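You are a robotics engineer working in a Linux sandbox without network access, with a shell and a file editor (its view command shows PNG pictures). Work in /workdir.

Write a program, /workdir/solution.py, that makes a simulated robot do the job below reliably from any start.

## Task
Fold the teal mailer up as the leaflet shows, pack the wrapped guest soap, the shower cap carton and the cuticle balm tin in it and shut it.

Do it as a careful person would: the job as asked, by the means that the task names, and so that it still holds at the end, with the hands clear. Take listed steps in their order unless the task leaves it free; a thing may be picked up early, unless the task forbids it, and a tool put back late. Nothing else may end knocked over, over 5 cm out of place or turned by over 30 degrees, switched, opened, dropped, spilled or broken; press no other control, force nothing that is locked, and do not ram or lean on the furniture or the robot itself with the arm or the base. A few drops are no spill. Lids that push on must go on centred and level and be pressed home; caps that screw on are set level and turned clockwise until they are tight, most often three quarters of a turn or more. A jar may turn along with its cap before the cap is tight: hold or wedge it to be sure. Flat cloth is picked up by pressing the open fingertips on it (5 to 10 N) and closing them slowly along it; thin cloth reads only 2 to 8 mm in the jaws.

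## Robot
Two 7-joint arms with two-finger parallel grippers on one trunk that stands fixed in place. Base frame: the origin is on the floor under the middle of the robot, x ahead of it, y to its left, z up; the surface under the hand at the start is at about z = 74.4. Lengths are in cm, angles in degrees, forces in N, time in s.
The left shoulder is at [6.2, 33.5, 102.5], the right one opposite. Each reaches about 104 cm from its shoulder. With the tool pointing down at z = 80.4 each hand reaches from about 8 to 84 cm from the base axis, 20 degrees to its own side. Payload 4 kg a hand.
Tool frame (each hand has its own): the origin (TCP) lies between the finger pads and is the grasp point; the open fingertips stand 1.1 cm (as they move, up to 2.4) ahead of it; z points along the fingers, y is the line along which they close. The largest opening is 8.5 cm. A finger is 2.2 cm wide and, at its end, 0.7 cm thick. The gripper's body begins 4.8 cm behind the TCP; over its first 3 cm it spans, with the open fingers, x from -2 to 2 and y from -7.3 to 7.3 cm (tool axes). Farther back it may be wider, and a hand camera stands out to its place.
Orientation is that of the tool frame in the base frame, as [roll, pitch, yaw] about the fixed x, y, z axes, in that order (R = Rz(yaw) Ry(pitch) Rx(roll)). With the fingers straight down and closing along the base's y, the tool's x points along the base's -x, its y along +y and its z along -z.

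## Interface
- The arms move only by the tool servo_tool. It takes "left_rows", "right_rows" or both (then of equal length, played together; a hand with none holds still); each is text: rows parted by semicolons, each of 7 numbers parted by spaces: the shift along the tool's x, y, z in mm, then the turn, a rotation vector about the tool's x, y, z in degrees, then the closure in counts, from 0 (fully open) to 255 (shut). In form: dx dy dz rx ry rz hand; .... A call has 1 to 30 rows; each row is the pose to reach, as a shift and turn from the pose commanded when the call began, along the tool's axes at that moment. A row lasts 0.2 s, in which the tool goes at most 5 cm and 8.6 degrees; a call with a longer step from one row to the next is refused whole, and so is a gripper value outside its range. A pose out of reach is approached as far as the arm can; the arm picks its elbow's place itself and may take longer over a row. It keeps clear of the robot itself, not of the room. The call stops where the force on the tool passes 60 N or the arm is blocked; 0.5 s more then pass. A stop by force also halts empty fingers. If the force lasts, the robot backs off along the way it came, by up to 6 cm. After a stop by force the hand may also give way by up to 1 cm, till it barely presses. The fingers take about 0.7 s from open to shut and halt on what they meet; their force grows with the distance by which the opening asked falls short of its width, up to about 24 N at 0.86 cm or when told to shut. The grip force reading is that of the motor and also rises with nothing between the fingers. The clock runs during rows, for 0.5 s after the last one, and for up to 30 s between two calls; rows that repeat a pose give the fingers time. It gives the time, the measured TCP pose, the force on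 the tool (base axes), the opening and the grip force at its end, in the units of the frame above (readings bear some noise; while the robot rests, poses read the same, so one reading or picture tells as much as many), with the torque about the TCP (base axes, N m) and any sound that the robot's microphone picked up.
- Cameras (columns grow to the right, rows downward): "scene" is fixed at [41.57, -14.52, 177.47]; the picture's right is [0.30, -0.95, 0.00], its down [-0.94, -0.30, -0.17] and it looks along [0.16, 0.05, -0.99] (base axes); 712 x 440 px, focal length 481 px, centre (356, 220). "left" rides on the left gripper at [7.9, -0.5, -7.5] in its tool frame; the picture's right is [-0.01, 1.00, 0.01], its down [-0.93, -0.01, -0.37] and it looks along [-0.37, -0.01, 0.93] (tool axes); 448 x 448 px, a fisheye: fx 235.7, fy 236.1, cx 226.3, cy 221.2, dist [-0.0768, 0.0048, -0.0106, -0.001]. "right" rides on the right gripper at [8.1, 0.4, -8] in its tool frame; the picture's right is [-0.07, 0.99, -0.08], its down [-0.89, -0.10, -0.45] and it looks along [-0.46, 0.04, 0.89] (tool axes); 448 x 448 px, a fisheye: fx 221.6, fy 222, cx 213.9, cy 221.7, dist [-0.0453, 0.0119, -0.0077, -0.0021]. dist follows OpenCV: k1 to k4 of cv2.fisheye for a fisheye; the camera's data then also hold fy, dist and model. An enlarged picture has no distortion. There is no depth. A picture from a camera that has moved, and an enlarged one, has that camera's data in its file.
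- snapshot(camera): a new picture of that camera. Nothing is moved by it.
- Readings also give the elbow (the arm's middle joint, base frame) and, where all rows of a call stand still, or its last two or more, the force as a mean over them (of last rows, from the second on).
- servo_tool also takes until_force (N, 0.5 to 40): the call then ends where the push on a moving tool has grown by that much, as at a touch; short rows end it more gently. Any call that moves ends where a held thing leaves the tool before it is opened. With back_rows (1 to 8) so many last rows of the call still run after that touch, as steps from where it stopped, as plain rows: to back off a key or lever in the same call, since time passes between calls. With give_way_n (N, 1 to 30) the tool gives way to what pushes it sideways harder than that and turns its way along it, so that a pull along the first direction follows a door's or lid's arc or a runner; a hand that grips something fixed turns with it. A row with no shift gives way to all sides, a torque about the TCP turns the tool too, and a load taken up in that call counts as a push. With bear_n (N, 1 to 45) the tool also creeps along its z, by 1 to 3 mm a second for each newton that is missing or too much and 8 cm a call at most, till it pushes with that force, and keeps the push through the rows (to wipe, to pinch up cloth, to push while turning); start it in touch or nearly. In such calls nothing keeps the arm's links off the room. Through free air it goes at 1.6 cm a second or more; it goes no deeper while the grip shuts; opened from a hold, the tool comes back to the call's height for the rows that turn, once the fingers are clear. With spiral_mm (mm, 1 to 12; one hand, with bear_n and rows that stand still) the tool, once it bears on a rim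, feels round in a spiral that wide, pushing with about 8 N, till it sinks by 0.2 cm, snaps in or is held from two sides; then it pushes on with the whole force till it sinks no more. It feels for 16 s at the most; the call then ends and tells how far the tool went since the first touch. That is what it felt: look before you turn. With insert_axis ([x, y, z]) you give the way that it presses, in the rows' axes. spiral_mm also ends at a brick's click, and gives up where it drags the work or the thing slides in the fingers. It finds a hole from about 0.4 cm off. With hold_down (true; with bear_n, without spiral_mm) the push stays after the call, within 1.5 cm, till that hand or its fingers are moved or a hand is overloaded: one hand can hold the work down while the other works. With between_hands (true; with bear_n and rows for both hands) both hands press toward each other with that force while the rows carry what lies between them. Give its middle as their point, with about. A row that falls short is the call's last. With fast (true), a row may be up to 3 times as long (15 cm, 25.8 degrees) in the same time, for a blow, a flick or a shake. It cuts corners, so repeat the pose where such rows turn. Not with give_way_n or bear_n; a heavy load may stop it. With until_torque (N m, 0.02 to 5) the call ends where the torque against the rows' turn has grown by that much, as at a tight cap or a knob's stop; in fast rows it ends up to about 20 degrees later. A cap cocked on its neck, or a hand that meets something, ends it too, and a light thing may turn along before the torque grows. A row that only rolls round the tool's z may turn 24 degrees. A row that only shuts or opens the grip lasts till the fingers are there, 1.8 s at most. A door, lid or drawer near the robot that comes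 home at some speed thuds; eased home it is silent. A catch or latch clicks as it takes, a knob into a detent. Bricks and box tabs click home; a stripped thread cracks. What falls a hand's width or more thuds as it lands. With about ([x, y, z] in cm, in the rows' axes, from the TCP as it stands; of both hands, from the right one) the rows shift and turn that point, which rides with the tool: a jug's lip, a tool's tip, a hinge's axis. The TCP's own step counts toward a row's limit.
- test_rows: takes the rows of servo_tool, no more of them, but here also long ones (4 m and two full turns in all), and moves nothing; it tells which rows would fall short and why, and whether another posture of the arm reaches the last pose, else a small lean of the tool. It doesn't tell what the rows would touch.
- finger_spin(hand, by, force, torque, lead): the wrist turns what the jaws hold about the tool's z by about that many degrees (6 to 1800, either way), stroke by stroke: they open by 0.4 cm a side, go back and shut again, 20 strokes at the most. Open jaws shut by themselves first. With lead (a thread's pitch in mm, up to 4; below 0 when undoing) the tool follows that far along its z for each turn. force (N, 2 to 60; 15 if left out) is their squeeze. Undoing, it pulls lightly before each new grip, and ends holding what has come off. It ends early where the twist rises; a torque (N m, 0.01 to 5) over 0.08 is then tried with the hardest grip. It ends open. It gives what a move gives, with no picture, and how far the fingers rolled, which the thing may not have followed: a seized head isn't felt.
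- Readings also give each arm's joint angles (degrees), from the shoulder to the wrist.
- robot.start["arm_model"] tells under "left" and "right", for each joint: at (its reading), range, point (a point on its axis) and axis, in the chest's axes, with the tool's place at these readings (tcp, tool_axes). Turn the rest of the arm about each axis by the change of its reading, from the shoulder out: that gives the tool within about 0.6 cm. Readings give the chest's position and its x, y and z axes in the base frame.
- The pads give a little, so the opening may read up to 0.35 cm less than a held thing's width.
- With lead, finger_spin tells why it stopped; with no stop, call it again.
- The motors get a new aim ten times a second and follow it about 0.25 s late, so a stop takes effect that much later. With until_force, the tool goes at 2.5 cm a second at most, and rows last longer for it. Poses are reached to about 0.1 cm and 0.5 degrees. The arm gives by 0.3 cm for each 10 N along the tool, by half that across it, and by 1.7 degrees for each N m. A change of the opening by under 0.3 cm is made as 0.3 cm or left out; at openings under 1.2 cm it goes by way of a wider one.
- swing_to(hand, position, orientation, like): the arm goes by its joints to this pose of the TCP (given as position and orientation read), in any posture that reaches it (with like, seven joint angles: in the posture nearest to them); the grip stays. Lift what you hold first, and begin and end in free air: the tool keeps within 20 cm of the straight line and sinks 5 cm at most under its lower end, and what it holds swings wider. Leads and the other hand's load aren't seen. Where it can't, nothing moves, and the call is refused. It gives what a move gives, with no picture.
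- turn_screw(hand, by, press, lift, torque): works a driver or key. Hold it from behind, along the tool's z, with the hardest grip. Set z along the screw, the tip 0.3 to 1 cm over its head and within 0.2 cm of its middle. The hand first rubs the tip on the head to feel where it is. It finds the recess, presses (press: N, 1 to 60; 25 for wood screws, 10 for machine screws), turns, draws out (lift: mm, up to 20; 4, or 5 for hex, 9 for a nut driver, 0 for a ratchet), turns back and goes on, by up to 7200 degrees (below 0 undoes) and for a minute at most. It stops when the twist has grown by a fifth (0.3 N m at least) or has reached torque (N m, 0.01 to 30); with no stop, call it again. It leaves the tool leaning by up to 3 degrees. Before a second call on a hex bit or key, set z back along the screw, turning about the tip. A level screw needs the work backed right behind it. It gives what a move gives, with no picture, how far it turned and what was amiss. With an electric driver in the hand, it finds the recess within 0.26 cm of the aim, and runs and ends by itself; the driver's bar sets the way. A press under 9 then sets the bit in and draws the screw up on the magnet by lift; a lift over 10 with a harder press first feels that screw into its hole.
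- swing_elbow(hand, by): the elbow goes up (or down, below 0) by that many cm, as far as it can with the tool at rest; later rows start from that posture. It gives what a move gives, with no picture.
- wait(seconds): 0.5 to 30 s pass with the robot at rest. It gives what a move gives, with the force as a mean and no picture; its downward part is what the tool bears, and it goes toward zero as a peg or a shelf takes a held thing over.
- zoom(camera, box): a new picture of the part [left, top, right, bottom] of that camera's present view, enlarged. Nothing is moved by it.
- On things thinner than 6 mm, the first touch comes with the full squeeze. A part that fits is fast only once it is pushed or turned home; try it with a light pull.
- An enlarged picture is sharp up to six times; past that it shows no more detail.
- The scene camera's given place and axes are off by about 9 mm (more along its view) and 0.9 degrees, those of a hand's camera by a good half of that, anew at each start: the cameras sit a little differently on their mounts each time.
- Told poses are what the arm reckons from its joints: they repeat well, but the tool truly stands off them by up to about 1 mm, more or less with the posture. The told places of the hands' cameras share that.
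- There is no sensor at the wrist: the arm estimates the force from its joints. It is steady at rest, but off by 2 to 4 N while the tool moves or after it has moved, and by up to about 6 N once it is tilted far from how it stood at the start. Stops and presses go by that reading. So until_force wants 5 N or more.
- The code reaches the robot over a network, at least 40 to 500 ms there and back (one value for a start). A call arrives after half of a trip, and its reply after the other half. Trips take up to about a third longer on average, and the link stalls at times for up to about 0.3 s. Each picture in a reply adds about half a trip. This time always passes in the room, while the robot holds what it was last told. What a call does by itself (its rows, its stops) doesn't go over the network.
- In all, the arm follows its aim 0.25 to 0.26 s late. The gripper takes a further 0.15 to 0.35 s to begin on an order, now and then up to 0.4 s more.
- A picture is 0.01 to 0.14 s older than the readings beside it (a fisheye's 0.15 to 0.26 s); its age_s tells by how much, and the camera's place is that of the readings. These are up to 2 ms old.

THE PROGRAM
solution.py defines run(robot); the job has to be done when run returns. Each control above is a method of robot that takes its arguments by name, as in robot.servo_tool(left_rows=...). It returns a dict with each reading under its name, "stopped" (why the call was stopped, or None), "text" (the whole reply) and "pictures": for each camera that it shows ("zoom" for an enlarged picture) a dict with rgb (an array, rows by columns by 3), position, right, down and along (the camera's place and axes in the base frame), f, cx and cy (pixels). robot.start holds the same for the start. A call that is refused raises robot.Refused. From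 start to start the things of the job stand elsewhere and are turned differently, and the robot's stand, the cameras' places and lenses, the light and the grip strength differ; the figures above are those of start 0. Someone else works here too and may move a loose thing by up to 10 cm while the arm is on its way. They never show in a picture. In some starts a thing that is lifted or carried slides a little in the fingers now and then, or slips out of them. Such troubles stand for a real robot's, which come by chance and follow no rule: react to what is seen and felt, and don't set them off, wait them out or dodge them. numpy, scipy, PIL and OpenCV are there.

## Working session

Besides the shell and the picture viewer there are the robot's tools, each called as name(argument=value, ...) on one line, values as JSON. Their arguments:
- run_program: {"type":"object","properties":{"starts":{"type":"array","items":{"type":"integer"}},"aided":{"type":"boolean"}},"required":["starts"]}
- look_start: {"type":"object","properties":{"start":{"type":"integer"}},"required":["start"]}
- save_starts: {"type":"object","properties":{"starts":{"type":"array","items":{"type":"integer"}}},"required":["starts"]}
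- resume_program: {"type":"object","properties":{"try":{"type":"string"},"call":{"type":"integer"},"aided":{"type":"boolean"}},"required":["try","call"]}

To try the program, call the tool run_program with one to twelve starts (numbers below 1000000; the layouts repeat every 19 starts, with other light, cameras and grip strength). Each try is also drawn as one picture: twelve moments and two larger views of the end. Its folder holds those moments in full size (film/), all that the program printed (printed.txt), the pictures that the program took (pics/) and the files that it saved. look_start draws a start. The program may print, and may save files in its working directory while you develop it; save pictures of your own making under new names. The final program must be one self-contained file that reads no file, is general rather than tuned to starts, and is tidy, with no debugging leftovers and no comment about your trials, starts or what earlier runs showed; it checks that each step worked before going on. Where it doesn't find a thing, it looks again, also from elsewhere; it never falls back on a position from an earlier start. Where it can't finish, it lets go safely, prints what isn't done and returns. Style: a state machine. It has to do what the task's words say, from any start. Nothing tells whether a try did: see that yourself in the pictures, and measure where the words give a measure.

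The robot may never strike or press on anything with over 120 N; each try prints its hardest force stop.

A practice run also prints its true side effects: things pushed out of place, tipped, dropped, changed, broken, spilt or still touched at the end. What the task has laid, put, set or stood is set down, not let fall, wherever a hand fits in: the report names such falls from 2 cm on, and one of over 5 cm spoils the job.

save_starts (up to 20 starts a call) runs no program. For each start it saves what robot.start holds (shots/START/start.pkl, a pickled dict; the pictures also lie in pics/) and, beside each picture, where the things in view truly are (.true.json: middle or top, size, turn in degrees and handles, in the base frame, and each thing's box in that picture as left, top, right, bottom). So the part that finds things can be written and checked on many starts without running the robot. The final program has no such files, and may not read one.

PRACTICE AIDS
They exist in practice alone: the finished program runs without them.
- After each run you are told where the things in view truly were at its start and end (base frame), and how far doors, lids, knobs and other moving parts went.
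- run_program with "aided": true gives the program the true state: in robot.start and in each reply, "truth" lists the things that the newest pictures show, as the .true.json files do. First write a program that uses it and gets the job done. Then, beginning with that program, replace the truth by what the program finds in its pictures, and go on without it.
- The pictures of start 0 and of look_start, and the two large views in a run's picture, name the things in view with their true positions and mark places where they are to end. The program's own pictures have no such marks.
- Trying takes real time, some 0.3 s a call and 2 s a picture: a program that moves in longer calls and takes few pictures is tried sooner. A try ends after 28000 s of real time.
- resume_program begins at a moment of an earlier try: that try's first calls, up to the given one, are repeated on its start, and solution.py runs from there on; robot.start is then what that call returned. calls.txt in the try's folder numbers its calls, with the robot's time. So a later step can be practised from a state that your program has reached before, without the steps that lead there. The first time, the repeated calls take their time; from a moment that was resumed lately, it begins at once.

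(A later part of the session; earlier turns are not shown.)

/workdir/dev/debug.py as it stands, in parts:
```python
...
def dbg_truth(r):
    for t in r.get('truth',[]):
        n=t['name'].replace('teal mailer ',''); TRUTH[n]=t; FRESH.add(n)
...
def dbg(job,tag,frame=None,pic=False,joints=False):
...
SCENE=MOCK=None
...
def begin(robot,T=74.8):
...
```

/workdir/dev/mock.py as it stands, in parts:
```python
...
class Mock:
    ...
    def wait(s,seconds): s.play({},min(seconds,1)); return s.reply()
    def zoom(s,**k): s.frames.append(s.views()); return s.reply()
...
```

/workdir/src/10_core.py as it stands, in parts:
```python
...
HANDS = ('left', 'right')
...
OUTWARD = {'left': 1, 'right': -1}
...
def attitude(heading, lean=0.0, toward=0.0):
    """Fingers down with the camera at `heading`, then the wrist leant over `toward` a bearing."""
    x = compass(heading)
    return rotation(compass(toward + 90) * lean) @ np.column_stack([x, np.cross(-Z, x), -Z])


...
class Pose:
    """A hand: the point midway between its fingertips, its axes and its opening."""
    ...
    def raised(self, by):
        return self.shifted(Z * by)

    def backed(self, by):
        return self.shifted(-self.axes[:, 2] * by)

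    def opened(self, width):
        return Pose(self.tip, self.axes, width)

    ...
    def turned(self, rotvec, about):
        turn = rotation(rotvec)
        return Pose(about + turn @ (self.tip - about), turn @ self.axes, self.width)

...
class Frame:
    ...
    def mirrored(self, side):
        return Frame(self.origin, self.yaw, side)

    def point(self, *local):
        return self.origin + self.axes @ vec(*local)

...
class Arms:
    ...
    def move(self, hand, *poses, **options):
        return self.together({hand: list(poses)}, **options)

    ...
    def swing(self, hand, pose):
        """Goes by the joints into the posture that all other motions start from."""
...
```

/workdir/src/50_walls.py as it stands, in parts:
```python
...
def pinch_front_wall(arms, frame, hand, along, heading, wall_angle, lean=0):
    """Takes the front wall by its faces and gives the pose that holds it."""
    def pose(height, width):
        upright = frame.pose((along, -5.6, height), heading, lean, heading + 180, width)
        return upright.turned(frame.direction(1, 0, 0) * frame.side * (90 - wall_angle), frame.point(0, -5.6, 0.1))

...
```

```bash
cd /workdir && cat dev/mock.py
```

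```text
"""Rough offline replica built from my own measurements: hinged blank, floating grippers, IK check."""
import mujoco, numpy as np, pickle, math, cv2, json
from scipy.spatial.transform import Rotation as Rot
from scipy.spatial import ConvexHull
def ahead(w): return math.sqrt(5.75**2-(w/2-.57)**2)-3.3
def rect(a,b,c,d): return [(a,c),(b,c),(b,d),(a,d)]
PAN={'base':(None,None,None,rect(-9.58,9.58,-5.6,5.6),0),
 'front wall':('base',(0,-5.6),(-1,0),rect(-9.33,9.33,-11.4,-5.6),18.7),
 'back wall':('base',(0,5.6),(1,0),rect(-9.33,9.33,5.6,11.39),18.7),
 'lid':('back wall',(0,11.39),(1,0),rect(-8.75,8.75,11.39,22.36),17.5),
 'tuck flap':('lid',(0,22.36),(1,0),[(-8.3,22.36),(8.3,22.36),(8.3,25.5),(7.7,26.9),(6.3,27.5),(-6.3,27.5),(-7.7,26.9),(-8.3,25.5)],16.6)}
for n,s in (('right',1),('left',-1)):
    m=lambda P,t=1:[(s*a,t*b) for a,b in P]
    ear=[(9.33,5.85),(14.3,5.85),(14.7,6.25),(14.7,9.7),(12.1,11.05),(9.33,11.2)]
    PAN[n+' front ear']=('front wall',(s*9.33,0),(0,-s),m(ear,-1),5.35); PAN[n+' back ear']=('back wall',(s*9.33,0),(0,-s),m(ear),5.35)
    PAN[n+' outer wall']=('base',(s*9.58,0),(0,-s),m(rect(9.58,15.38,-5.6,5.6)),11.2)
    PAN[n+' wall top']=(n+' outer wall',(s*15.38,0),(0,-s),m(rect(15.38,15.87,-5.3,5.3)),10.6)
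    PAN[n+' inner wall']=(n+' wall top',(s*15.87,0),(0,-s),m([(15.87,-5.3),(21.5,-5),(21.5,5),(15.87,5.3)]),10.6)
    PAN[n+' lid wing']=('lid',(s*8.75,0),(0,-s),m([(8.75,11.68),(9.7,11.84),(10.5,12.2),(11.25,12.76),(12.2,13.76),(13.75,16.1),(13.8,20.05),(8.75,21.85)]),10.2)
EDGES={0:(36,-7),1:(31,-14),2:(41,9),3:(29,-.5),4:(37,4),5:(40,-4),6:(39,0),7:(40,-14),8:(26.3,-13.4),9:(35,12),10:(36,-14),11:(33,8),12:(34,-7),13:(35,8),14:(31,-1),15:(39,-11),16:(35,-14),17:(34.2,-2.2),18:(42.5,4)}
class Refused(Exception): pass
class Arm:
    def __init__(s,m,c):
        s.q0=np.radians(m['at']); s.q=s.q0.copy(); s.lim=np.radians(m['range']); s.P=np.array(m['point'])+c; s.A=np.array(m['axis']); s.t=np.array(m['tcp'])+c; s.R=Rot.from_matrix(np.array(m['tool_axes']).T).as_matrix()
    def fk(s,q):
        R=np.eye(3); t=np.zeros(3); P=[];A=[]
        for i in range(7):
            P.append(R@s.P[i]+t); A.append(R@s.A[i]); Ri=cv2.Rodrigues(s.A[i]*(q[i]-s.q0[i]))[0]; t=t+R@(s.P[i]-Ri@s.P[i]); R=R@Ri
        return R@s.t+t,R@s.R,np.array(P),np.array(A)
    def ik(s,p,R,n=12):
        mid=s.lim.mean(1); half=(s.lim[:,1]-s.lim[:,0])/2
        for i in range(n):
            t,Q,P,A=s.fk(s.q); e=np.r_[(p-t)/30,cv2.Rodrigues(R@Q.T)[0].ravel()]; J=np.vstack([np.cross(A,t-P).T/30,A.T])
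            Ji=J.T@np.linalg.inv(J@J.T+1e-4*np.eye(6)); x=(s.q-mid)/half
            d=Ji@e-((np.eye(7)-Ji@J)@((x+3*x**7)/half))*(.08 if i<n-3 else 0)
            s.q=np.clip(s.q+d*min(1,.3/max(abs(d).max(),1e-9)),*s.lim.T)
        t,Q,s.pts,_=s.fk(s.q); return np.linalg.norm(p-t)+30*np.linalg.norm(cv2.Rodrigues(R@Q.T)[0])
class Mock:
    Refused=Refused
    def __init__(s,layout=17,k=1.,frac=.55,mu=1.,muc=.4,box=None,sets={},items=True,physics=True,quiet=False):
        st=pickle.load(open(f'/workdir/shots/{layout}/start.pkl','rb')); s.st=st; s.frac=frac; s.quiet=quiet
        th={t['name']:t for c in('left','right','scene') for t in json.load(open(f'/workdir/shots/{layout}/pics/000_{c}.true.json'))['things']}
        M=th['teal mailer']; s.T=T=M['foot_top_z'][0]; s.edge=ex,ea=EDGES[layout]; bx,by,byaw=box or (*M['centre'][:2],M['yaw'])
        f=lambda *a:' '.join('%.5f'%(v/100) for v in a)
        def body(n):
            par,h,ax,P,L=PAN[n]
            j='<freejoint name="box"/>' if par is None else f'<joint name="{n}" pos="{f(*h,0)}" axis="{ax[0]} {ax[1]} 0" stiffness="{k*.0095*L}" damping="{3e-4*L}" armature="2e-5"/>'
            return f'<body name="{n}" '+(f'pos="{f(bx,by,T+.1)}" euler="0 0 {byaw}"' if par is None else '')+f'>{j}<geom name="{n}" type="mesh" mesh="{n}" density="230" friction="{muc}" rgba=".1 .6 .6 1"/>'+''.join(body(c) for c in PAN if PAN[c][0]==n)+'</body>'
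        X='<mujoco><option timestep="0.001" integrator="implicitfast" cone="elliptic" impratio="10"><flag midphase="disable"/></option><default><geom solref=".003 1" solimp=".98 .999 .0005"/></default><asset>'
        for n,v in PAN.items(): X+=f'<mesh name="{n}" vertex="'+' '.join(f(a,b,z) for a,b in v[3] for z in(-.09,.09))+'"/>'
        c,sn=math.cos(math.radians(ea)),math.sin(math.radians(ea))
        X+=f'</asset><worldbody><geom name="table" type="box" size=".35 .8 .015" pos="{f(ex+35*c,35*sn,T-1.5)}" euler="0 0 {ea}" friction=".4" rgba=".7 .7 .5 1"/>'+body('base')
        s.items={}
        for n in ('wrapped guest soap','shower cap carton','cuticle balm tin') if items else ():
            t=s.items[n]=th[n]; X+=f'<body name="{n}" pos="{f(*t["centre"])}" euler="0 0 {t["yaw"]}"><freejoint/><geom name="{n}" type="box" size="{f(*np.array(t["size"])/2)}" mass=".03" friction=".4" rgba=".9 .5 .7 1"/></body>'
        E=A=''
        for h in 'lr':
            X+=f'<body name="m{h}" mocap="true" pos="0 0 2"/><body name="{h}" pos="0 0 2" gravcomp="1"><freejoint name="{h}"/><inertial pos="0 0 0" mass="1" diaginertia=".02 .02 .02"/>'
            ct='contype="2" conaffinity="5"' if h=='l' else 'contype="4" conaffinity="3"'
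            G=lambda n,ty,sz,p,e='0 0 0',fr=.6:f'<geom name="{h}.{n}" type="{ty}" size="{f(*sz)}" pos="{f(*p)}" euler="{e}" {ct} friction="{fr}" rgba=".35 .35 .35 1"/>'
            X+=G('palm','box',(1.6,3.8,2),(0,0,-6.9))+G('body','cylinder',(3.75,2.3),(0,0,-10.8))+G('wrist','cylinder',(4.4,10),(0,0,-23))+G('cam','box',(1.4,1.4,1.4),(8.7,0,-9),'0 -25 0')+G('stalk','box',(2.3,.6,.4),(5.7,0,-10.5),'0 -25 0')+G('module','box',(2.3,4.6,1.4),(6.2,0,-14.5))+G('plug','box',(1.3,1.8,2.3),(-5,0,-10.2))
            for i,sg in enumerate((1,-1)):
                X+=G(f'link{i}','box',(1.95,.6,2.6),(0,sg*5,-5),'10 0 0')+G(f'inlink{i}','box',(1.95,.6,3.2),(0,sg*2,-5),'10 0 0')
                X+=f'<body name="{h}f{i}" gravcomp="1"><inertial pos="0 0 0" mass=".05" diaginertia="1e-5 1e-5 1e-5"/><joint name="{h}y{i}" type="slide" axis="0 {sg} 0" damping="60" armature=".3"/><joint name="{h}z{i}" type="slide" axis="0 0 1" damping="200" armature=".3"/>'+G(f'pad{i}','box',(1.1,.32,1.9),(0,sg*.32,-1.9),fr=mu)+G(f'knee{i}','box',(1.35,1.55,.55),(0,sg*1.7,-4.7),f'{-20*sg} 0 0')+'</body>'
                A+=f'<position joint="{h}y{i}" kp="5600" forcerange="-24 24"/><position joint="{h}z{i}" kp="50000"/>'
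            X+='</body>'; E+=f'<weld body1="m{h}" body2="{h}" solref="-880 -60" solimp=".5 .5 .1"/><joint joint1="{h}y0" joint2="{h}y1" solref=".003 1"/>'
        s.m=m=mujoco.MjModel.from_xml_string(X+f'</worldbody><equality>{E}</equality><actuator>{A}</actuator></mujoco>'); s.d=d=mujoco.MjData(m)
        s.names=[n for n in PAN if n!='base']; s.adr=np.array([m.joint(n).qposadr[0] for n in s.names]); s.latched=set()
        for n,v in sets.items():
            for a,nn in zip(s.adr,s.names):
                if n in nn and (n!='lid' or nn==n): m.qpos_spring[a]=d.qpos[a]=math.radians(v)
        s.arm={h:Arm(st['arm_model'][h],np.array(st['chest position'])) for h in('left','right')}
        s.cmd={h:[np.array(st[h+'_position']),Rot.from_euler('xyz',st[h+'_orientation'],degrees=True),8.5] for h in s.arm}; s.w={h:8.5 for h in s.arm}
        s.seen={}; s.warn={}; s.sound=''; s.frames=[]
        for h in s.arm: s.place(h)
        s.play({},.3); s.seen={}; s.start=s.reply(); s.start.update(pictures=st['pictures'],arm_model=st['arm_model']); s.start['chest position']=st['chest position']
    def place(s,h):
        p,R,w=s.cmd[h]; s.d.joint(h[0]).qpos[:]=np.r_[p/100,np.roll(R.as_quat(),1)]
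        for i in (0,1): s.d.joint(f'{h[0]}y{i}').qpos[0]=s.w[h]/200; s.d.joint(f'{h[0]}z{i}').qpos[0]=ahead(s.w[h])/100
    def force(s,h): return (s.d.body(h[0]).xpos-s.d.mocap_pos[int(h=='right')])*1650
    def play(s,to,dur,until=None):
        m,d=s.m,s.d; n=max(1,round(dur/.01)); fr={h:list(v) for h,v in s.cmd.items()}; f6=np.zeros(6)
        Q={h:np.roll((fr[h][1]*Rot.from_rotvec(np.outer(np.arange(1,n+1)/n,(fr[h][1].inv()*to.get(h,fr[h])[1]).as_rotvec()))).as_quat(),1,1) for h in fr}
        for k in range(n):
            for i,h in enumerate(s.arm):
                b=to.get(h,fr[h]); d.mocap_pos[i]=(fr[h][0]+(b[0]-fr[h][0])*(k+1)/n)/100; d.mocap_quat[i]=Q[h][k]
                s.w[h]+=min(.12,max(-.12,b[2]-s.w[h])); w=min(8.5,max(0,d.joint(h[0]+'y0').qpos[0]*200)); a=ahead(w)
                d.ctrl[4*i:4*i+4]=[(s.w[h] if s.w[h]>.01 or w<.08 else -.8)/200,a/100]*2
                for g,p,q in (('link',(w/2+2.6,a-5),(5.5+1.1*w/8.5,-6.3-2.6*w/8.5)),('inlink',(w/2+.65,a-4.3),(1.3,-7.5))):
                    for ii,sg in enumerate((1,-1)):
                        G=m.geom(f'{h[0]}.{g}{ii}'); t=-sg*math.atan2(p[0]-q[0],p[1]-q[1])/2; G.pos[:]=0,sg*(p[0]+q[0])/200,(p[1]+q[1])/200; G.quat[:]=math.cos(t),math.sin(t),0,0
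            mujoco.mj_step(m,d,10)
            m.qpos_spring[s.adr]=np.maximum(m.qpos_spring[s.adr],s.frac*(d.qpos[s.adr]-.21))
            for sd in('left','right'):
                J=[d.joint(f'{sd} {x}') for x in('outer wall','wall top','inner wall')]; q=np.degrees([x.qpos[0] for x in J])
                if sd not in s.latched and q[0]>85 and q.sum()>267:
                    s.latched.add(sd); s.sound+='\nsound: a click'
                    for x in J: jj=m.joint(x.name); jj.stiffness[0]=3; m.dof_damping[jj.dofadr[0]]=.05; m.qpos_spring[jj.qposadr[0]]=math.pi/2
            s.F={'l':np.zeros(3),'r':np.zeros(3)}
            if k%4==3 or k==n-1:
                tot={}
                for ci,c in enumerate(d.contact):
                    a,b=m.geom(c.geom1).name,m.geom(c.geom2).name
                    if a[1]!='.' and b[1]!='.' and 'table' in (a,b): continue
                    mujoco.mj_contactForce(m,d,ci,f6); key=tuple(sorted((a,b),key=lambda x:(x[1]!='.',x))); tot[key]=tot.get(key,0)+f6[0]
                    for x,sg in((a,-1),(b,1)):
                        if x[1]=='.': s.F[x[0]]+=sg*f6[:3]@c.frame.reshape(3,3)
                for key,v in tot.items(): s.seen[key]=max(s.seen.get(key,0),v)
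                if until and any(np.linalg.norm(s.F[h[0]]-s.F0[h[0]])>until for h in to):
                    for i,h in enumerate(s.arm): s.cmd[h]=[d.body(h[0]).xpos*100,Rot.from_quat(np.roll(d.body(h[0]).xquat,-1)),s.cmd[h][2]]
                    return True
        s.cmd.update({h:list(v) for h,v in to.items()})
    def reach(s,h,p,R):
        a=s.arm[h]; e=a.ik(p,R.as_matrix()); mg=np.degrees(np.minimum(a.q-a.lim[:,0],a.lim[:,1]-a.q))
        def W(k,v): s.warn[h[0]+':'+k]=max(s.warn.get(h[0]+':'+k,-999),round(float(v),1))
        if e>.3: W('SHORT',e)
        for i in np.where(mg<[4,4,4,3,4,4,10])[0]: W('j%d'%(i+1),abs(math.degrees(a.q[i])))
        for x in np.linspace(p,a.pts[5],5):
            if x[0]<21 and abs(x[1])<43 and 80<x[2]<95: W('beam',21-x[0])
        ex,ea=s.edge
        for x in list(np.linspace(p,a.pts[5],4)):
            v=(x[0]-ex)*math.cos(math.radians(ea))+x[1]*math.sin(math.radians(ea))+4.5-42-.25*(x[2]-s.T)
            if v>0 and x[2]<s.T+35 and x[0]>68: W('leaflet?',v)
    def reply(s,stopped=None):
        d=s.d; r={'t':d.time,'stopped':stopped,'text':'t: 0'+s.sound,'pictures':{}}; s.sound=''
        for h in s.arm:
            b=d.body(h[0]); r.update({h+'_position':list(b.xpos*100),h+'_orientation':list(Rot.from_quat(np.roll(b.xquat,-1)).as_euler('xyz',degrees=True)),h+'_ft_force':list(s.F[h[0]]),h+'_gripper_width':d.joint(h[0]+'y0').qpos[0]*200,h+'_joint angles':list(np.degrees(s.arm[h].q)),h+'_wrist_torque':[0,0,0],h+'_elbow':list(s.arm[h].fk(s.arm[h].q)[2][3])})
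        def T(n,b,**k):
            R=d.body(b).xmat.reshape(3,3); return dict(name=n,centre=list(d.body(b).xpos*100),yaw=math.degrees(math.atan2(R[1,0],R[0,0])),tilt=round(math.degrees(math.acos(min(1,R[2,2])))),foot_top_z=[s.T,s.T+.2],**k)
        r['truth']=[T('teal mailer','base')]+[T(n,n,size=t['size']) for n,t in s.items.items()]+[dict(name='teal mailer '+n,now=math.degrees(d.qpos[a])) for n,a in zip(s.names,s.adr)]
        return r
    def servo_tool(s,left_rows=None,right_rows=None,until_force=None):
        rows={h:np.array([x.split() for x in t.split(';')],float) for h,t in(('left',left_rows),('right',right_rows)) if t}; c={h:list(v) for h,v in s.cmd.items()}; s.F0=s.F
        for i in range(len(next(iter(rows.values())))):
            to={h:(c[h][0]+c[h][1].apply(r[i,:3]/10),c[h][1]*Rot.from_rotvec(r[i,3:6],degrees=True),8.5*(1-r[i,6]/255)) for h,r in rows.items()}
            L=max(np.linalg.norm(to[h][0]-s.cmd[h][0]) for h in to)
            if L>5 or max((to[h][1].inv()*s.cmd[h][1]).magnitude() for h in to)>.1501 or any(not 0<=r[i,6]<=255 for r in rows.values()): raise Refused('row')
            for h in to: s.reach(h,*to[h][:2])
            if s.play(to,max(.2,L/2.5) if until_force else .2,until_force): s.play({},.5); return s.reply('stopped in row %d: touch'%(i+1))
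        s.play({},.6); return s.reply()
    def swing_to(s,hand,position,orientation,like):
        s.cmd[hand][:2]=np.array(position),Rot.from_euler('xyz',orientation,degrees=True); a=s.arm[hand]; a.q=np.radians(like); a.ik(s.cmd[hand][0],s.cmd[hand][1].as_matrix(),40); s.place(hand); s.play({},.2); return s.reply()
    def wait(s,seconds): s.play({},min(seconds,1)); return s.reply()
    def zoom(s,**k): s.frames.append(s.views()); return s.reply()
    def report(s):
        sh=lambda n:n if n[1]=='.' else ''.join(x[0] for x in n.split()) if ' ' in n else n
        o=' '.join('%s/%s:%.0f'%(sh(a),sh(b),v) for (a,b),v in sorted(s.seen.items()) if v>(.3 if a[1]=='.' else 1.5))+(' WARN %s'%s.warn if s.warn else ''); s.seen={}; s.warn={}; return o
    def views(s):
        m,d=s.m,s.d; B=d.body('base'); R0=B.xmat.reshape(3,3); yaw=math.atan2(R0[1,0],R0[0,0]); faces=[]
        for g in range(1,m.ngeom):
            z=m.geom_size[g]
            if m.geom_type[g]==7: i=m.geom_dataid[g]; V=m.mesh_vert[m.mesh_vertadr[i]:][:m.mesh_vertnum[i]]
            elif m.geom_type[g]==6: V=np.array([(a,b,c) for a in(-1,1) for b in(-1,1) for c in(-1,1)])*z
            else: V=np.array([(z[0]*math.cos(a),z[0]*math.sin(a),c*z[1]) for a in np.arange(10)*.628 for c in(-1,1)])
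            V=(V@d.geom_xmat[g].reshape(3,3).T+d.geom_xpos[g]-B.xpos)*100-(0,0,7); H=ConvexHull(V); faces+=[(V[t],e,m.geom_rgba[g,2::-1]) for t,e in zip(H.simplices,H.equations)]
        out=[]; yy,xx=np.mgrid[:260,:340]; xx=(xx-170)/7; yy=(130-yy)/7
        for az,el in((-1.1,.55),(0,.02)):
            a=az+yaw; w=np.array([math.cos(a)*math.cos(el),math.sin(a)*math.cos(el),math.sin(el)]); r=np.array([-math.sin(a),math.cos(a),0]); u=np.cross(w,r); im=np.full((260,340,3),235,np.uint8); zb=np.full((260,340),-1e9)
            for V,e,c in faces:
                if e[:3]@w<1e-3: continue
                k=np.zeros((260,340),np.uint8); cv2.fillConvexPoly(k,np.int32(np.c_[170+7*V@r,130-7*V@u]),1); k=k>0
                z=np.clip(-(e[3]+xx[k]*(e[:3]@r)+yy[k]*(e[:3]@u))/(e[:3]@w),(V@w).min(),(V@w).max()); ok=z>zb[k]; k[k]=ok; zb[k]=z[ok]; im[k]=c*255*(.8+.45*(e[:3]@(.6*u+.6*r+.5*w)))
            out.append(im)
        return np.hstack(out)
```

```bash
cd /workdir && ls runs runs/023*/ runs/023*/film runs/023*/pics && dev/L && dev/P zoom 023
```

```text
runs:
002_start1
003_start17
004_start17
005_start17
006_start17
007_start17
008_start17
009_start17
010_start17
011_start17
012_start17
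013_start17
014_start17
015_start17
016_start17
017_start17
018_start17
019_start17
020_start17
021_start17
022_start17
023_start17

runs/023_start17/:
calls.txt
film
film.png
log.txt
pics
printed.txt
solution.py

runs/023_start17/film:
00_0s.png
01_12s.png
02_21s.png
03_31s.png
04_37s.png
05_48s.png
06_54s.png
07_65s.png
08_72s.png
09_94s.png
10_100s.png
11_112s.png

runs/023_start17/pics:
000_left.json
000_left.png
000_right.json
000_right.png
000_scene.json
000_scene.png
047_zoom.json
047_zoom.png
050_zoom.json
050_zoom.png
059_zoom.json
059_zoom.png
062_zoom.json
062_zoom.png
064_zoom.json
064_zoom.png
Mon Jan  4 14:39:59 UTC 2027
slid #7 t=23 |l[-7.8 8. 10.1] F[-1 0 0] w0.0 |r[18. -0.8 10.1] F[0 0 0] w0.0 |M[-0.5 -0.5 0.1] -0 0
over #12 t=31 |l[0.8 3. 0.5] F[ 3 -2 20] w7.4[ 0 49 -17 99 -11 47 -50] |r[ 6.4 -13. 0.5] F[1 3 0] w0.0[ 13 63 -37 145 8 -53 51] |M[0. 0. 0.1] 0 0
up #14 t=37 |l[0.8 3. 0.5] F[ 3 -1 20] w7.4[ 0 49 -17 99 -11 47 -50] |r[ 7.1 -5.1 4.5] F[ 2 2 -1] w0.0[ 13 54 -41 131 4 -32 45] |M[0. 0. 0.1] 0 0 fw=105
  ! stopped in row 4 (left hand): the held thing left the tool; the commanded pose is now the measured one
free #17 t=44 |l[0.8 3. 8.6] F[ 1 0 -2] w7.1 |r[ 6.1 -12. 9.1] F[ 1 -1 -1] w0.0 |M[0. 0. 0.1] 0 0 fw=52
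slid #23 t=56 |l[-1.5 23.6 10.1] F[-1 -1 -1] w0.0 |r[ 7.5 -2.3 10.3] F[-2 0 0] w0.0 |M[-2.1 1.2 0.1] -8 0 fw=51
front over #28 t=65 |l[0.9 3.5 0.5] F[ 4 0 25] w7.4 |r[ 2.5 -2.2 2.9] F[ 0 -5 7] w0.0 |M[0. 0. 0.1] 0 0 fw=145 lfe=-11 low=-1 rfe=-11
free #29 t=67 |l[0.9 3.5 0.5] F[ 4 1 25] w7.4 |r[ 2.1 -12. 6.1] F[-1 4 0] w0.0 |M[0. 0. 0.1] 0 0 fw=73 lfe=-1 low=-1 rfe=-1
pinched #30 t=72 |l[0.9 3.5 0.5] F[ 4 1 25] w7.4 |r[ 0.1 -6.3 2.6] F[1 0 0] w0.2 |M[0. 0. 0.1] 0 0 fw=74 lfe=-1 low=-1 rfe=-1
tipped #34 t=81 |l[-0.1 11.1 1.6] F[2 5 0] w0.0 |r[ 0.1 -7.6 12.3] F[-2 4 15] w0.2 |M[ 0.1 -5.9 5.7] 0 95 bw=96 fw=-70 lfe=-1 low=-1 l=10 rfe=-1 row=2 tf=45
let go #36 t=94 |l[ 0. 10.8 1.5] F[ 3 -1 -1] w0.0 |r[ 0.1 -10.7 6. ] F[-2 6 8] w3.2 |M[ 0. -9.1 3.6] -2 142 bw=142 fw=-140 lbe=-14 lfe=3 low=-1 l=10 rfe=5 row=-4 tf=20
held #44 t=105 |l[ 0.1 10.8 1.5] F[ 3 -1 -1] w0.0 |r[ 0.7 -0.9 1.5] F[ 4 2 39] w8.4 |M[ 1. -6.8 2.7] -32 155 bw=146 fw=-128 lbe=-22 l=59 rfe=2 tf=19
back over #46 t=108 |l[0. 1.8 2.2] F[ 1 -1 -2] w0.0 |r[ 0.7 -0.9 1.5] F[ 5 2 38] w8.5 |M[ 1. -6.8 2.7] -32 155 bw=146 fw=-128 lbe=-22 l=59 rfe=2 tf=19
free #48 t=111 |l[-0. 16. 4.] F[ 2 -1 -2] w0.0 |r[ 0.7 -0.9 1.5] F[ 5 2 38] w8.5 |M[ 1. -6.8 2.7] -32 155 bw=146 fw=-128 lbe=-22 l=59 rfe=2 tf=19
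['/workdir/runs/023_start17/pics/047_zoom.png', '/workdir/runs/023_start17/pics/050_zoom.png', '/workdir/runs/023_start17/pics/059_zoom.png', '/workdir/runs/023_start17/pics/062_zoom.png', '/workdir/runs/023_start17/pics/064_zoom.png']
```

View /workdir/start0/pics/000_scene.png

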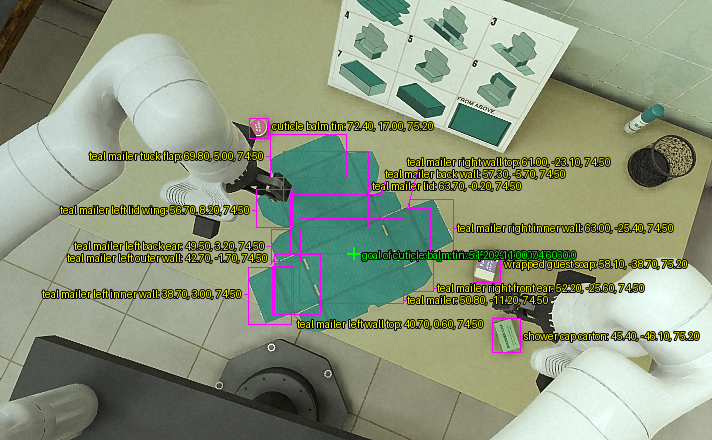

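View /workdir/dev/leaf.png

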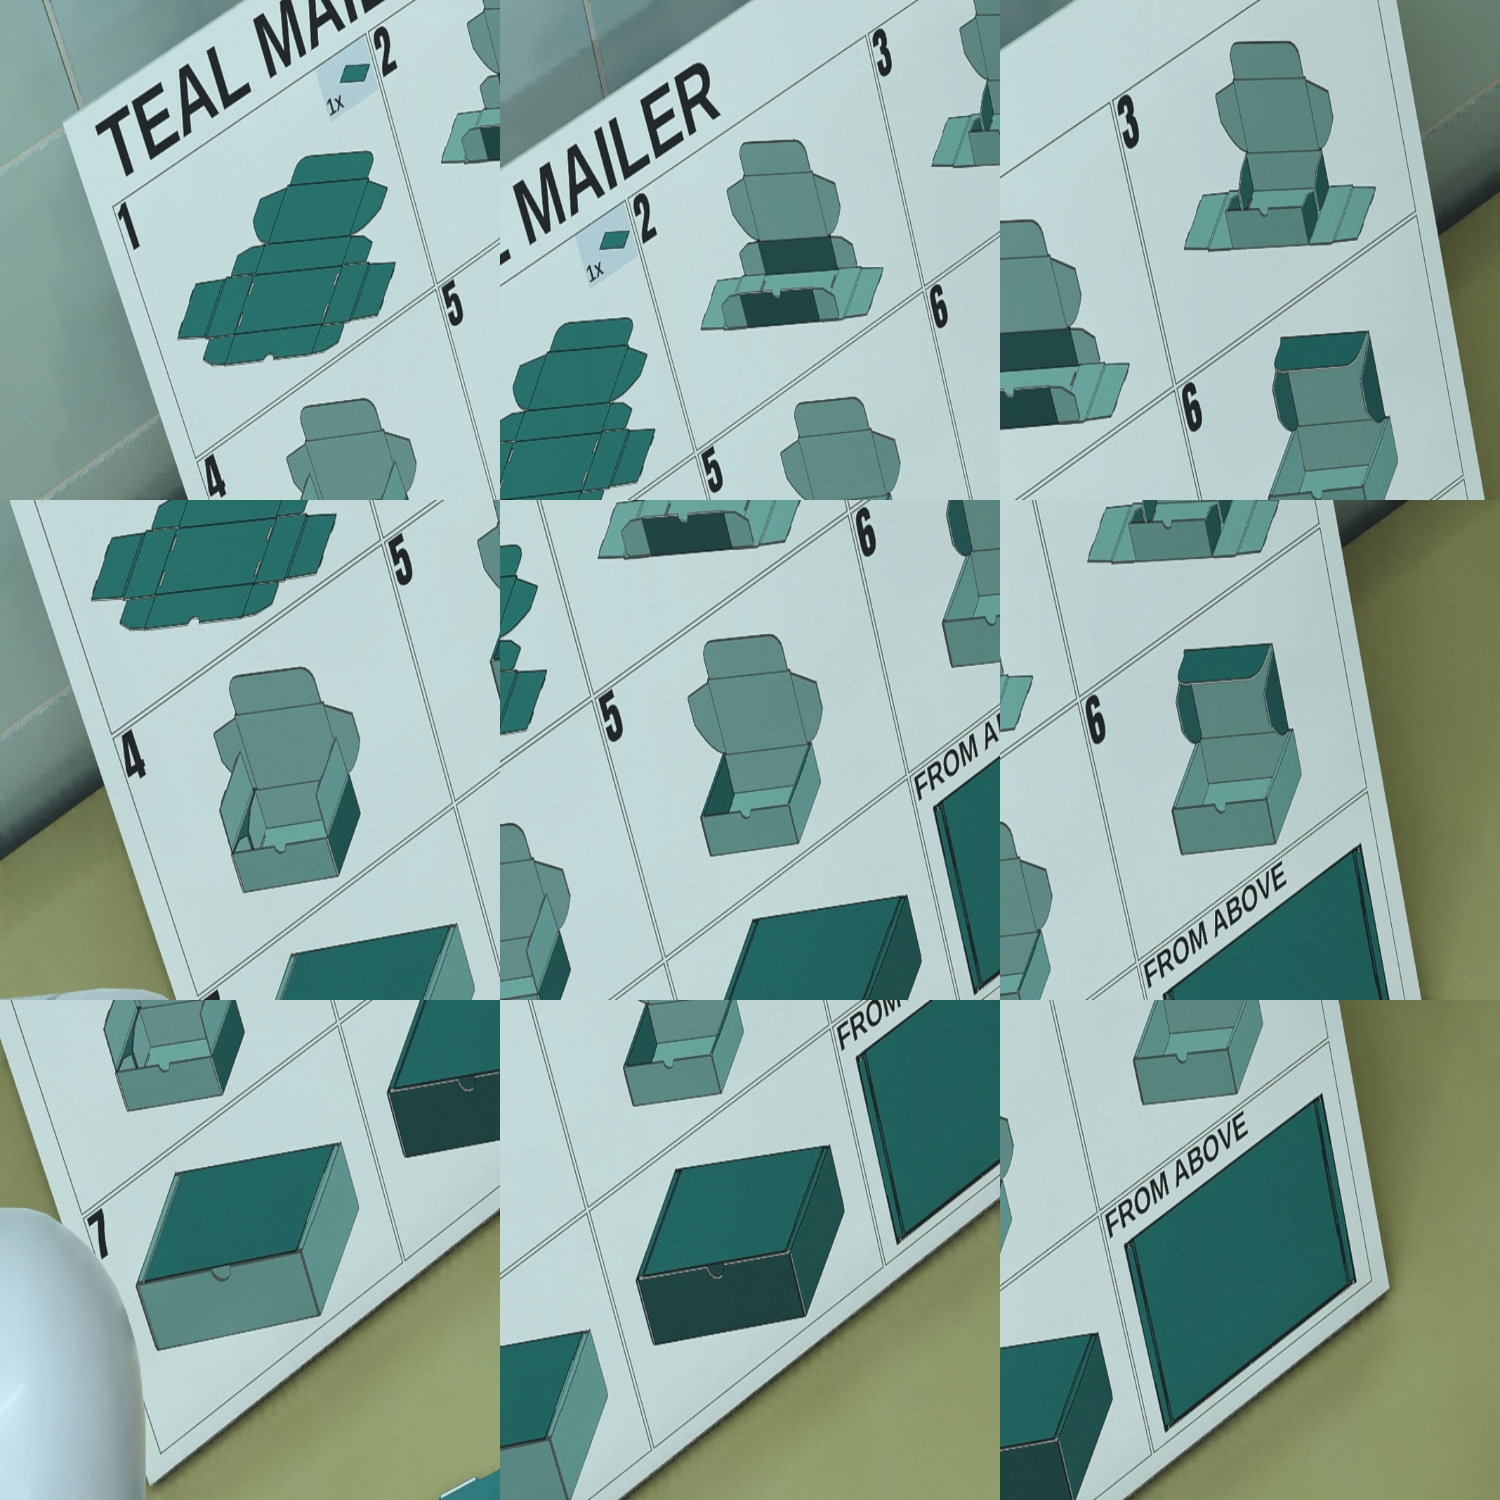

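```bash
cd /workdir && cat runs/023*/calls.txt | sed -n 26,34p | cut -c1-150; cat > dev/e2.py <<'E'
def run(robot):
    j,A,F,T=begin(robot)
    fr='right'; bk='left'; box=F; frame=box.mirrored(OUTWARD[fr])
    if MOCK:
        for h in HANDS: A.swing(h,Pose((45,30*OUTWARD[h],T+25),attitude(-60*OUTWARD[h])))
    else: A.move(bk,A.aim[bk].raised(2),A.aim[bk].raised(12),frame.pose((0,36,14),180,30,90))
    grip=pinch_front_wall(A,frame,fr,0,180,74); dbg(j,'pinch',frame)
    def tipped(angle, lift):
        return grip.turned(box.axes[:, 0] * (74 - angle), box.point(0, -5.6, 0)).raised(lift)
    for a,l in ((65,.3),(56,.4),(47,.5),(38,.5),(28,.7),(28,5),(28,10),(28,3),(47,.3),(74,0)):
        A.move(fr,tipped(a,l)); dbg(j,'t%d,%.1f'%(a,l),frame,pic=l==10)
    A.move(fr,*[grip.opened(3)]*4,grip.opened(3).backed(6)); dbg(j,'free',frame)
E
dev/M e2.py "quiet=1,items=0,box=(47,0,0),sets={'front wall':74}"; dev/B e2.py
```

```text
26 61.1 s servo_tool
27 62.1 s servo_tool
28 65.4 s servo_tool
29 67.2 s servo_tool
30 72.5 s servo_tool
31 76.3 s servo_tool
32 79.0 s servo_tool
33 80.6 s servo_tool
34 80.7 s zoom
pinch |M[ 0. -0. 0.1] -0 0 fw=74  >> r.pad0/fw:24 r.pad1/fw:24
t65,0.3 |M[-0. -0. 0.3] 0 0 bw=-1 fw=65 low=-2 row=-1  >> r.pad0/fw:37 r.pad1/fw:36
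t56,0.4 |M[ 0. -0.1 0.8] 0 3 bw=-5 fw=60 low=-2 l=-2 row=-2  >> r.pad0/fw:34 r.pad1/fw:31
t47,0.5 |M[-0. -0.1 1.3] 0 8 bw=-7 fw=56 low=-2 l=-4 row=-2  >> r.pad0/fw:36 r.pad1/fw:37
t38,0.5 |M[ 0. -0.3 2.2] 0 18 bw=-7 fw=57 low=-2 l=-4 row=-2  >> r.pad0/fw:36 r.pad1/fw:37
t28,0.7 |M[ 0. -0.8 3.4] 0 29 bw=-7 fw=57 low=-1 l=-4 row=-1  >> r.pad0/fw:30 r.pad1/fw:32
t28,5.0 |M[ 0. -0.7 7.6] 0 28 bw=-7 fw=57 low=-1 l=-4 row=-1  >> r.pad0/fw:36 r.pad1/fw:33
t28,10.0 |M[ 0. -0.8 12.7] 0 29 bw=-6 fw=58 low=-1 l=-4 row=-1  >> r.pad0/fw:30 r.pad1/fw:32
t28,3.0 |M[-0. -0.9 5.9] 0 31 bw=-6 fw=59 low=-1 l=-3 row=-1  >> r.pad0/fw:34 r.pad1/fw:37
t47,0.3 |M[ 0. -0.1 1.2] 0 10 bw=-6 fw=57 low=-2 l=-3 row=-1  >> r.pad0/fw:34 r.pad1/fw:36
t74,0.0 |M[-0. -0. 0.1] -0 0 fw=74  >> r.pad0/fw:36 r.pad1/fw:37
free |M[-0. -0. 0.1] -0 0 fw=74
```

resume_program(try="023_start17", call=29, aided=true)

```text
start 17: the program ran to its end; ended at 91 s after 15 calls; force stops 0; side effects: none; picture: runs/024_start17/film.png
truly, at the start (base frame, cm): teal mailer middle [51.9, 2.8, 74.9], turned -97.0 degrees; wrapped guest soap middle [64.2, -23.4, 75.7], turned -145.0 degrees; teal mailer inside top [52.3, 2.8, 75.0], turned -97.0 degrees; shower cap carton middle [40.5, -25.9, 75.7], turned -27.0 degrees; cuticle balm tin middle [47.4, 33.3, 75.6], turned -134.0 degrees; teal mailer right inner wall middle [49.7, -15.8, 74.9], turned to 0.0 degrees (shut 90.0, open 0.0); teal mailer right wall top middle [50.1, -12.7, 74.9], turned to 0.0 degrees (shut 90.0, open 0.0); teal mailer right outer wall middle [50.4, -9.6, 74.9], turned to -0.0 degrees (shut 90.0, open 0.0); teal mailer left front ear middle [45.1, 15.5, 74.9], turned to -0.0 degrees (shut 90.0, open 0.0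); teal mailer right back ear middle [58.8, -9.9, 74.9], turned to 0.0 degrees (shut 90.0, open 0.0); teal mailer right front ear middle [42.3, -7.9, 74.9], turned to -0.0 degrees (shut 90.0, open 0.0); teal mailer left outer wall middle [53.4, 15.2, 74.9], turned to -0.0 degrees (shut 90.0, open 0.0); teal mailer left wall top middle [53.8, 18.3, 74.9], turned to 0.0 degrees (shut 90.0, open 0.0); teal mailer front wall middle [43.5, 3.8, 74.9], turned to 0.0 degrees (shut 90.0, open 0.0); teal mailer left inner wall middle [54.2, 21.4, 74.9], turned to 0.0 degrees (shut 90.0, open 0.0); teal mailer right lid wing middle [67.6, -10.1, 74.9], turned to 0.0 degrees (shut 90.0, open 0.0)
truly, at the end (base frame, cm): teal mailer middle [45.0, 1.4, 74.9], turned -8.0 degrees; wrapped guest soap middle [64.2, -23.4, 75.7], turned -145.0 degrees; teal mailer inside top [45.0, 1.8, 75.0], turned -8.0 degrees; shower cap carton middle [40.5, -25.9, 75.7], turned -27.0 degrees; cuticle balm tin middle [42.8, 37.1, 75.6], turned 164.0 degrees; teal mailer front wall middle [44.0, -5.6, 77.4], turned to 59.4 degrees (shut 90.0, open 0.0); teal mailer left front ear middle [32.3, -4.0, 77.3], turned to -1.4 degrees (shut 90.0, open 0.0); teal mailer right front ear middle [55.7, -7.2, 77.3], turned to -1.4 degrees (shut 90.0, open 0.0); teal mailer right outer wall middle [57.4, -0.3, 74.9], turned to 0.3 degrees (shut 90.0, open 0.0); teal mailer left outer wall middle [32.6, 3.1, 74.9], turned to -0.8 degrees (shut 90.0, open 0.0); teal mailer tuck flap middle [48.4, 26.1, 74.9], turned to 0.1 degrees (shut 90.0, open 0.0); teal mailer back wall middle [46.1, 9.8, 74.9], turned to 0.0 degrees (shut 90.0, open 0.0); teal mailer right wall top middle [60.5, -0.7, 75.0], turned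 to -0.0 degrees (shut 90.0, open 0.0); teal mailer left wall top middle [29.5, 3.5, 74.8], turned to -0.0 degrees (shut 90.0, open 0.0); teal mailer right inner wall middle [63.5, -1.2, 75.0], turned to 0.0 degrees (shut 90.0, open 0.0); teal mailer left inner wall middle [26.4, 3.9, 74.8], turned to 0.0 degrees (shut 90.0, open 0.0)
truly, parts that move: teal mailer right inner wall turns from 90 (shut) to 0 (open) degrees: 0 at the start, 0 to 0.1 on the way, 0 at the end; teal mailer right wall top turns from 90 (shut) to 0 (open) degrees: 0 at the start, 0 to 0 on the way, -0 at the end; teal mailer right outer wall turns from 90 (shut) to 0 (open) degrees: -0 at the start, -0 to 0.3 on the way, 0.3 at the end; teal mailer left front ear turns from 90 (shut) to 0 (open) degrees: -0 at the start, -10.6 to -0 on the way, -1.4 at the end; teal mailer right back ear turns from 90 (shut) to 0 (open) degrees: 0 at the start, 0 to 0.3 on the way, 0.3 at the end; teal mailer right front ear turns from 90 (shut) to 0 (open) degrees: -0 at the start, -10.6 to -0 on the way, -1.4 at the end; teal mailer left outer wall turns from 90 (shut) to 0 (open) degrees: -0 at the start, -0.9 to -0 on the way, -0.8 at the end; teal mailer left wall top turns from 90 (shut) to 0 (open) degrees: 0 at the start, 0 to 0 on the way, -0 at the end
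```

```bash
cd /workdir && dev/L
```

```text
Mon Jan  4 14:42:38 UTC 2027
pinch #3 t=76 |l[ 0.3 36.1 12.8] F[ 2 -1 -1] w0.0 |r[ 0.1 -6.2 2.4] F[ 1 1 -1] w0.2 |M[0.1 0.1 0.1] 0 0 fw=74 lfe=-1 low=-1 rfe=-1
t65,0.3 #4 t=78 |l[ 0.3 36.1 12.8] F[ 2 -1 -1] w0.0 |r[ 0. -6.6 2.6] F[0 2 0] w0.2 |M[0. 0.1 0.4] 0 1 fw=64 lfe=-1 low=-1 rfe=-1
t56,0.4 #5 t=79 |l[ 0.3 36.1 12.9] F[ 2 0 -1] w0.0 |r[ 0. -7. 2.6] F[ 1 3 -1] w0.2 |M[ 0.1 -0. 0.5] 0 1 fw=55 lfe=-1 low=-1 rfe=-1
t47,0.5 #6 t=80 |l[ 0.3 36.1 12.8] F[ 2 -1 -1] w0.0 |r[-0. -7.2 2.4] F[-1 2 -1] w0.2 |M[0. 0. 0.5] 0 1 fw=46 lfe=-1 low=-1 rfe=-1
t38,0.5 #7 t=81 |l[ 0.3 36.1 12.8] F[ 2 -1 -1] w0.0 |r[ 0.1 -7.5 2.1] F[0 3 0] w0.2 |M[ 0.1 -0. 0.5] 0 1 fw=37 lfe=-1 low=-1 rfe=-1
t28,0.7 #8 t=82 |l[ 0.3 36.1 12.8] F[ 2 -1 -1] w0.0 |r[-0. -7.8 1.9] F[ 0 4 -1] w0.2 |M[0. 0. 0.6] 0 1 fw=27 lfe=-1 low=-1 rfe=-1
t28,5.0 #9 t=83 |l[ 0.3 36.1 12.8] F[ 1 -1 -1] w0.0 |r[-0. -7.8 6.2] F[-2 4 -1] w0.2 |M[ 0.1 -0. 4.5] 0 6 fw=22 lfe=-1 low=-1 rfe=-1
t28,10.0 #11 t=84 |l[ 0.3 36.1 12.8] F[ 1 0 -1] w0.0 |r[ 0. -7.8 11.2] F[-2 3 -2] w0.2 |M[ 0.1 -0.1 8.9] 0 12 fw=16 lfe=-1 low=-1 rfe=-1
t28,3.0 #12 t=85 |l[ 0.3 36.1 12.8] F[ 2 0 -1] w0.0 |r[ 0. -7.8 4.2] F[-1 4 -2] w0.2 |M[ 0.1 -0. 2.6] 0 5 fw=23 lfe=-1 low=-1 rfe=-1
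t47,0.3 #13 t=86 |l[ 0.3 36.1 12.8] F[ 1 -1 -1] w0.0 |r[ 0. -7.2 2.2] F[ 0 3 -1] w0.2 |M[0.1 0.1 0.3] 0 1 fw=46 lfe=-1 low=-1 rfe=-1
t74,0.0 #14 t=88 |l[ 0.3 36.1 12.8] F[ 1 -1 -1] w0.0 |r[ 0. -6.2 2.5] F[0 0 0] w0.2 |M[0. 0.2 0.1] 0 0 fw=74 lfe=-1 low=-1 rfe=-1
free #15 t=91 |l[ 0.3 36.1 12.8] F[ 1 -1 -1] w0.0 |r[ 0. -7.9 8.3] F[ 0 1 -3] w3.0 |M[0. 0.2 0.1] 0 0 fw=59 lfe=-1 low=-1 rfe=-1
```

```bash
cd /workdir && cat >> dev/debug.py <<'E'
def allang(j,tag,F=None):
    """hinge angles of all parts, through zooms on the parts"""
    F=F or j.box
    if not MOCK:
        c=j.robot.start['pictures'].get('scene') or SCENE
        for p in ((0,17,6),(0,-3,2)):
            d=j.box.point(*p)-c['position']; k=c['f']/(d@c['along']); x,y=c['cx']+k*(d@c['right']),c['cy']+k*(d@c['down'])
            dbg_truth(j.robot.zoom(camera='scene',box=[int(max(0,x-13*k)),int(max(0,y-13*k)),int(min(711,x+13*k)),int(min(439,y+13*k))]))
    dbg(j,tag,F)
E
cat > dev/e2.py <<'E'
def run(robot):
    j,A,F,T=begin(robot)
    fr='right'; bk='left'; box=F; frame=box.mirrored(OUTWARD[fr])
    grip=A.aim[fr]
    def tipped(angle, lift):
        return grip.turned(box.axes[:, 0] * (74 - angle), box.point(0, -5.6, 0)).raised(lift)
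    for a,l in ((74,10),(74,20),(74,28),(50,28),(74,20),(74,8),(74,0)):
        A.move(fr,tipped(a,l),step=2); 
        allang(j,'t%d,%.1f'%(a,l),frame)
    A.move(fr,*[grip.opened(5)]*4); dbg(j,'free',frame)
    A.move(fr,*[grip]*4,tipped(110,0)); 
    j.robot.wait(seconds=30)
    A.move(fr,tipped(74,0),*[grip.opened(5)]*4); dbg(j,'free',frame)
E
dev/B e2.py
```

```text
(no output)
```

resume_program(try="024_start17", call=32, aided=true)

```text
start 17: the program ran to its end; ended at 128 s after 26 calls; force stops 0; side effects: none; picture: runs/025_start17/film.png
truly, at the start (base frame, cm): teal mailer middle [51.9, 2.8, 74.9], turned -97.0 degrees; wrapped guest soap middle [64.2, -23.4, 75.7], turned -145.0 degrees; teal mailer inside top [52.3, 2.8, 75.0], turned -97.0 degrees; shower cap carton middle [40.5, -25.9, 75.7], turned -27.0 degrees; cuticle balm tin middle [47.4, 33.3, 75.6], turned -134.0 degrees; teal mailer right inner wall middle [49.7, -15.8, 74.9], turned to 0.0 degrees (shut 90.0, open 0.0); teal mailer right wall top middle [50.1, -12.7, 74.9], turned to 0.0 degrees (shut 90.0, open 0.0); teal mailer right outer wall middle [50.4, -9.6, 74.9], turned to -0.0 degrees (shut 90.0, open 0.0); teal mailer left front ear middle [45.1, 15.5, 74.9], turned to -0.0 degrees (shut 90.0, open 0.0); teal mailer right back ear middle [58.8, -9.9, 74.9], turned to 0.0 degrees (shut 90.0, open 0.0); teal mailer right front ear middle [42.3, -7.9, 74.9], turned to -0.0 degrees (shut 90.0, open 0.0); teal mailer left outer wall middle [53.4, 15.2, 74.9], turned to -0.0 degrees (shut 90.0, open 0.0); teal mailer left wall top middle [53.8, 18.3, 74.9], turned to 0.0 degrees (shut 90.0, open 0.0); teal mailer front wall middle [43.5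, 3.8, 74.9], turned to 0.0 degrees (shut 90.0, open 0.0); teal mailer left inner wall middle [54.2, 21.4, 74.9], turned to 0.0 degrees (shut 90.0, open 0.0); teal mailer right lid wing middle [67.6, -10.1, 74.9], turned to 0.0 degrees (shut 90.0, open 0.0)
truly, at the end (base frame, cm): teal mailer middle [44.9, 1.4, 74.9], turned -7.0 degrees; wrapped guest soap middle [64.2, -23.4, 75.7], turned -145.0 degrees; teal mailer inside top [45.0, 1.8, 75.0], turned -7.0 degrees; shower cap carton middle [40.5, -25.9, 75.7], turned -27.0 degrees; cuticle balm tin middle [42.8, 37.1, 75.6], turned 164.0 degrees; teal mailer front wall middle [44.1, -5.1, 77.6], turned to 69.5 degrees (shut 90.0, open 0.0); teal mailer left front ear middle [32.4, -3.7, 77.5], turned to -1.4 degrees (shut 90.0, open 0.0); teal mailer right front ear middle [55.8, -6.7, 77.5], turned to -1.4 degrees (shut 90.0, open 0.0); teal mailer left outer wall middle [32.5, 3.0, 74.9], turned to -0.8 degrees (shut 90.0, open 0.0); teal mailer right outer wall middle [57.3, -0.2, 74.9], turned to 0.2 degrees (shut 90.0, open 0.0); teal mailer back wall middle [46.0, 9.8, 74.9], turned to -0.0 degrees (shut 90.0, open 0.0); teal mailer left wall top middle [29.4, 3.4, 74.8], turned to -0.0 degrees (shut 90.0, open 0.0); teal mailer right wall top middle [60.4, -0.6, 74.9], turned to -0.0 degrees (shut 90.0, open 0.0); teal mailer tuck flap middle [48.1, 26.2, 74.9], turned to 0.1 degrees (shut 90.0, open 0.0); teal mailer left back ear middle [34.3, 11.2, 74.9], turned to 0.1 degrees (shut 90.0, open 0.0); teal mailer right back ear middle [57.7, 8.2, 74.9], turned to 0.2 degrees (shut 90.0, open 0.0)
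truly, parts that move: teal mailer right inner wall turns from 90 (shut) to 0 (open) degrees: 0 at the start, 0 to 0 on the way, 0 at the end; teal mailer right wall top turns from 90 (shut) to 0 (open) degrees: 0 at the start, 0 to 0 on the way, -0 at the end; teal mailer right outer wall turns from 90 (shut) to 0 (open) degrees: -0 at the start, -0 to 0.2 on the way, 0.2 at the end; teal mailer left front ear turns from 90 (shut) to 0 (open) degrees: -0 at the start, -1.4 to -0 on the way, -1.4 at the end; teal mailer right back ear turns from 90 (shut) to 0 (open) degrees: 0 at the start, 0 to 0.2 on the way, 0.2 at the end; teal mailer right front ear turns from 90 (shut) to 0 (open) degrees: -0 at the start, -1.4 to -0 on the way, -1.4 at the end; teal mailer left outer wall turns from 90 (shut) to 0 (open) degrees: -0 at the start, -0.9 to -0 on the way, -0.8 at the end; teal mailer left wall top turns from 90 (shut) to 0 (open) degrees: 0 at the start, 0 to 0 on the way, -0 at the end
```

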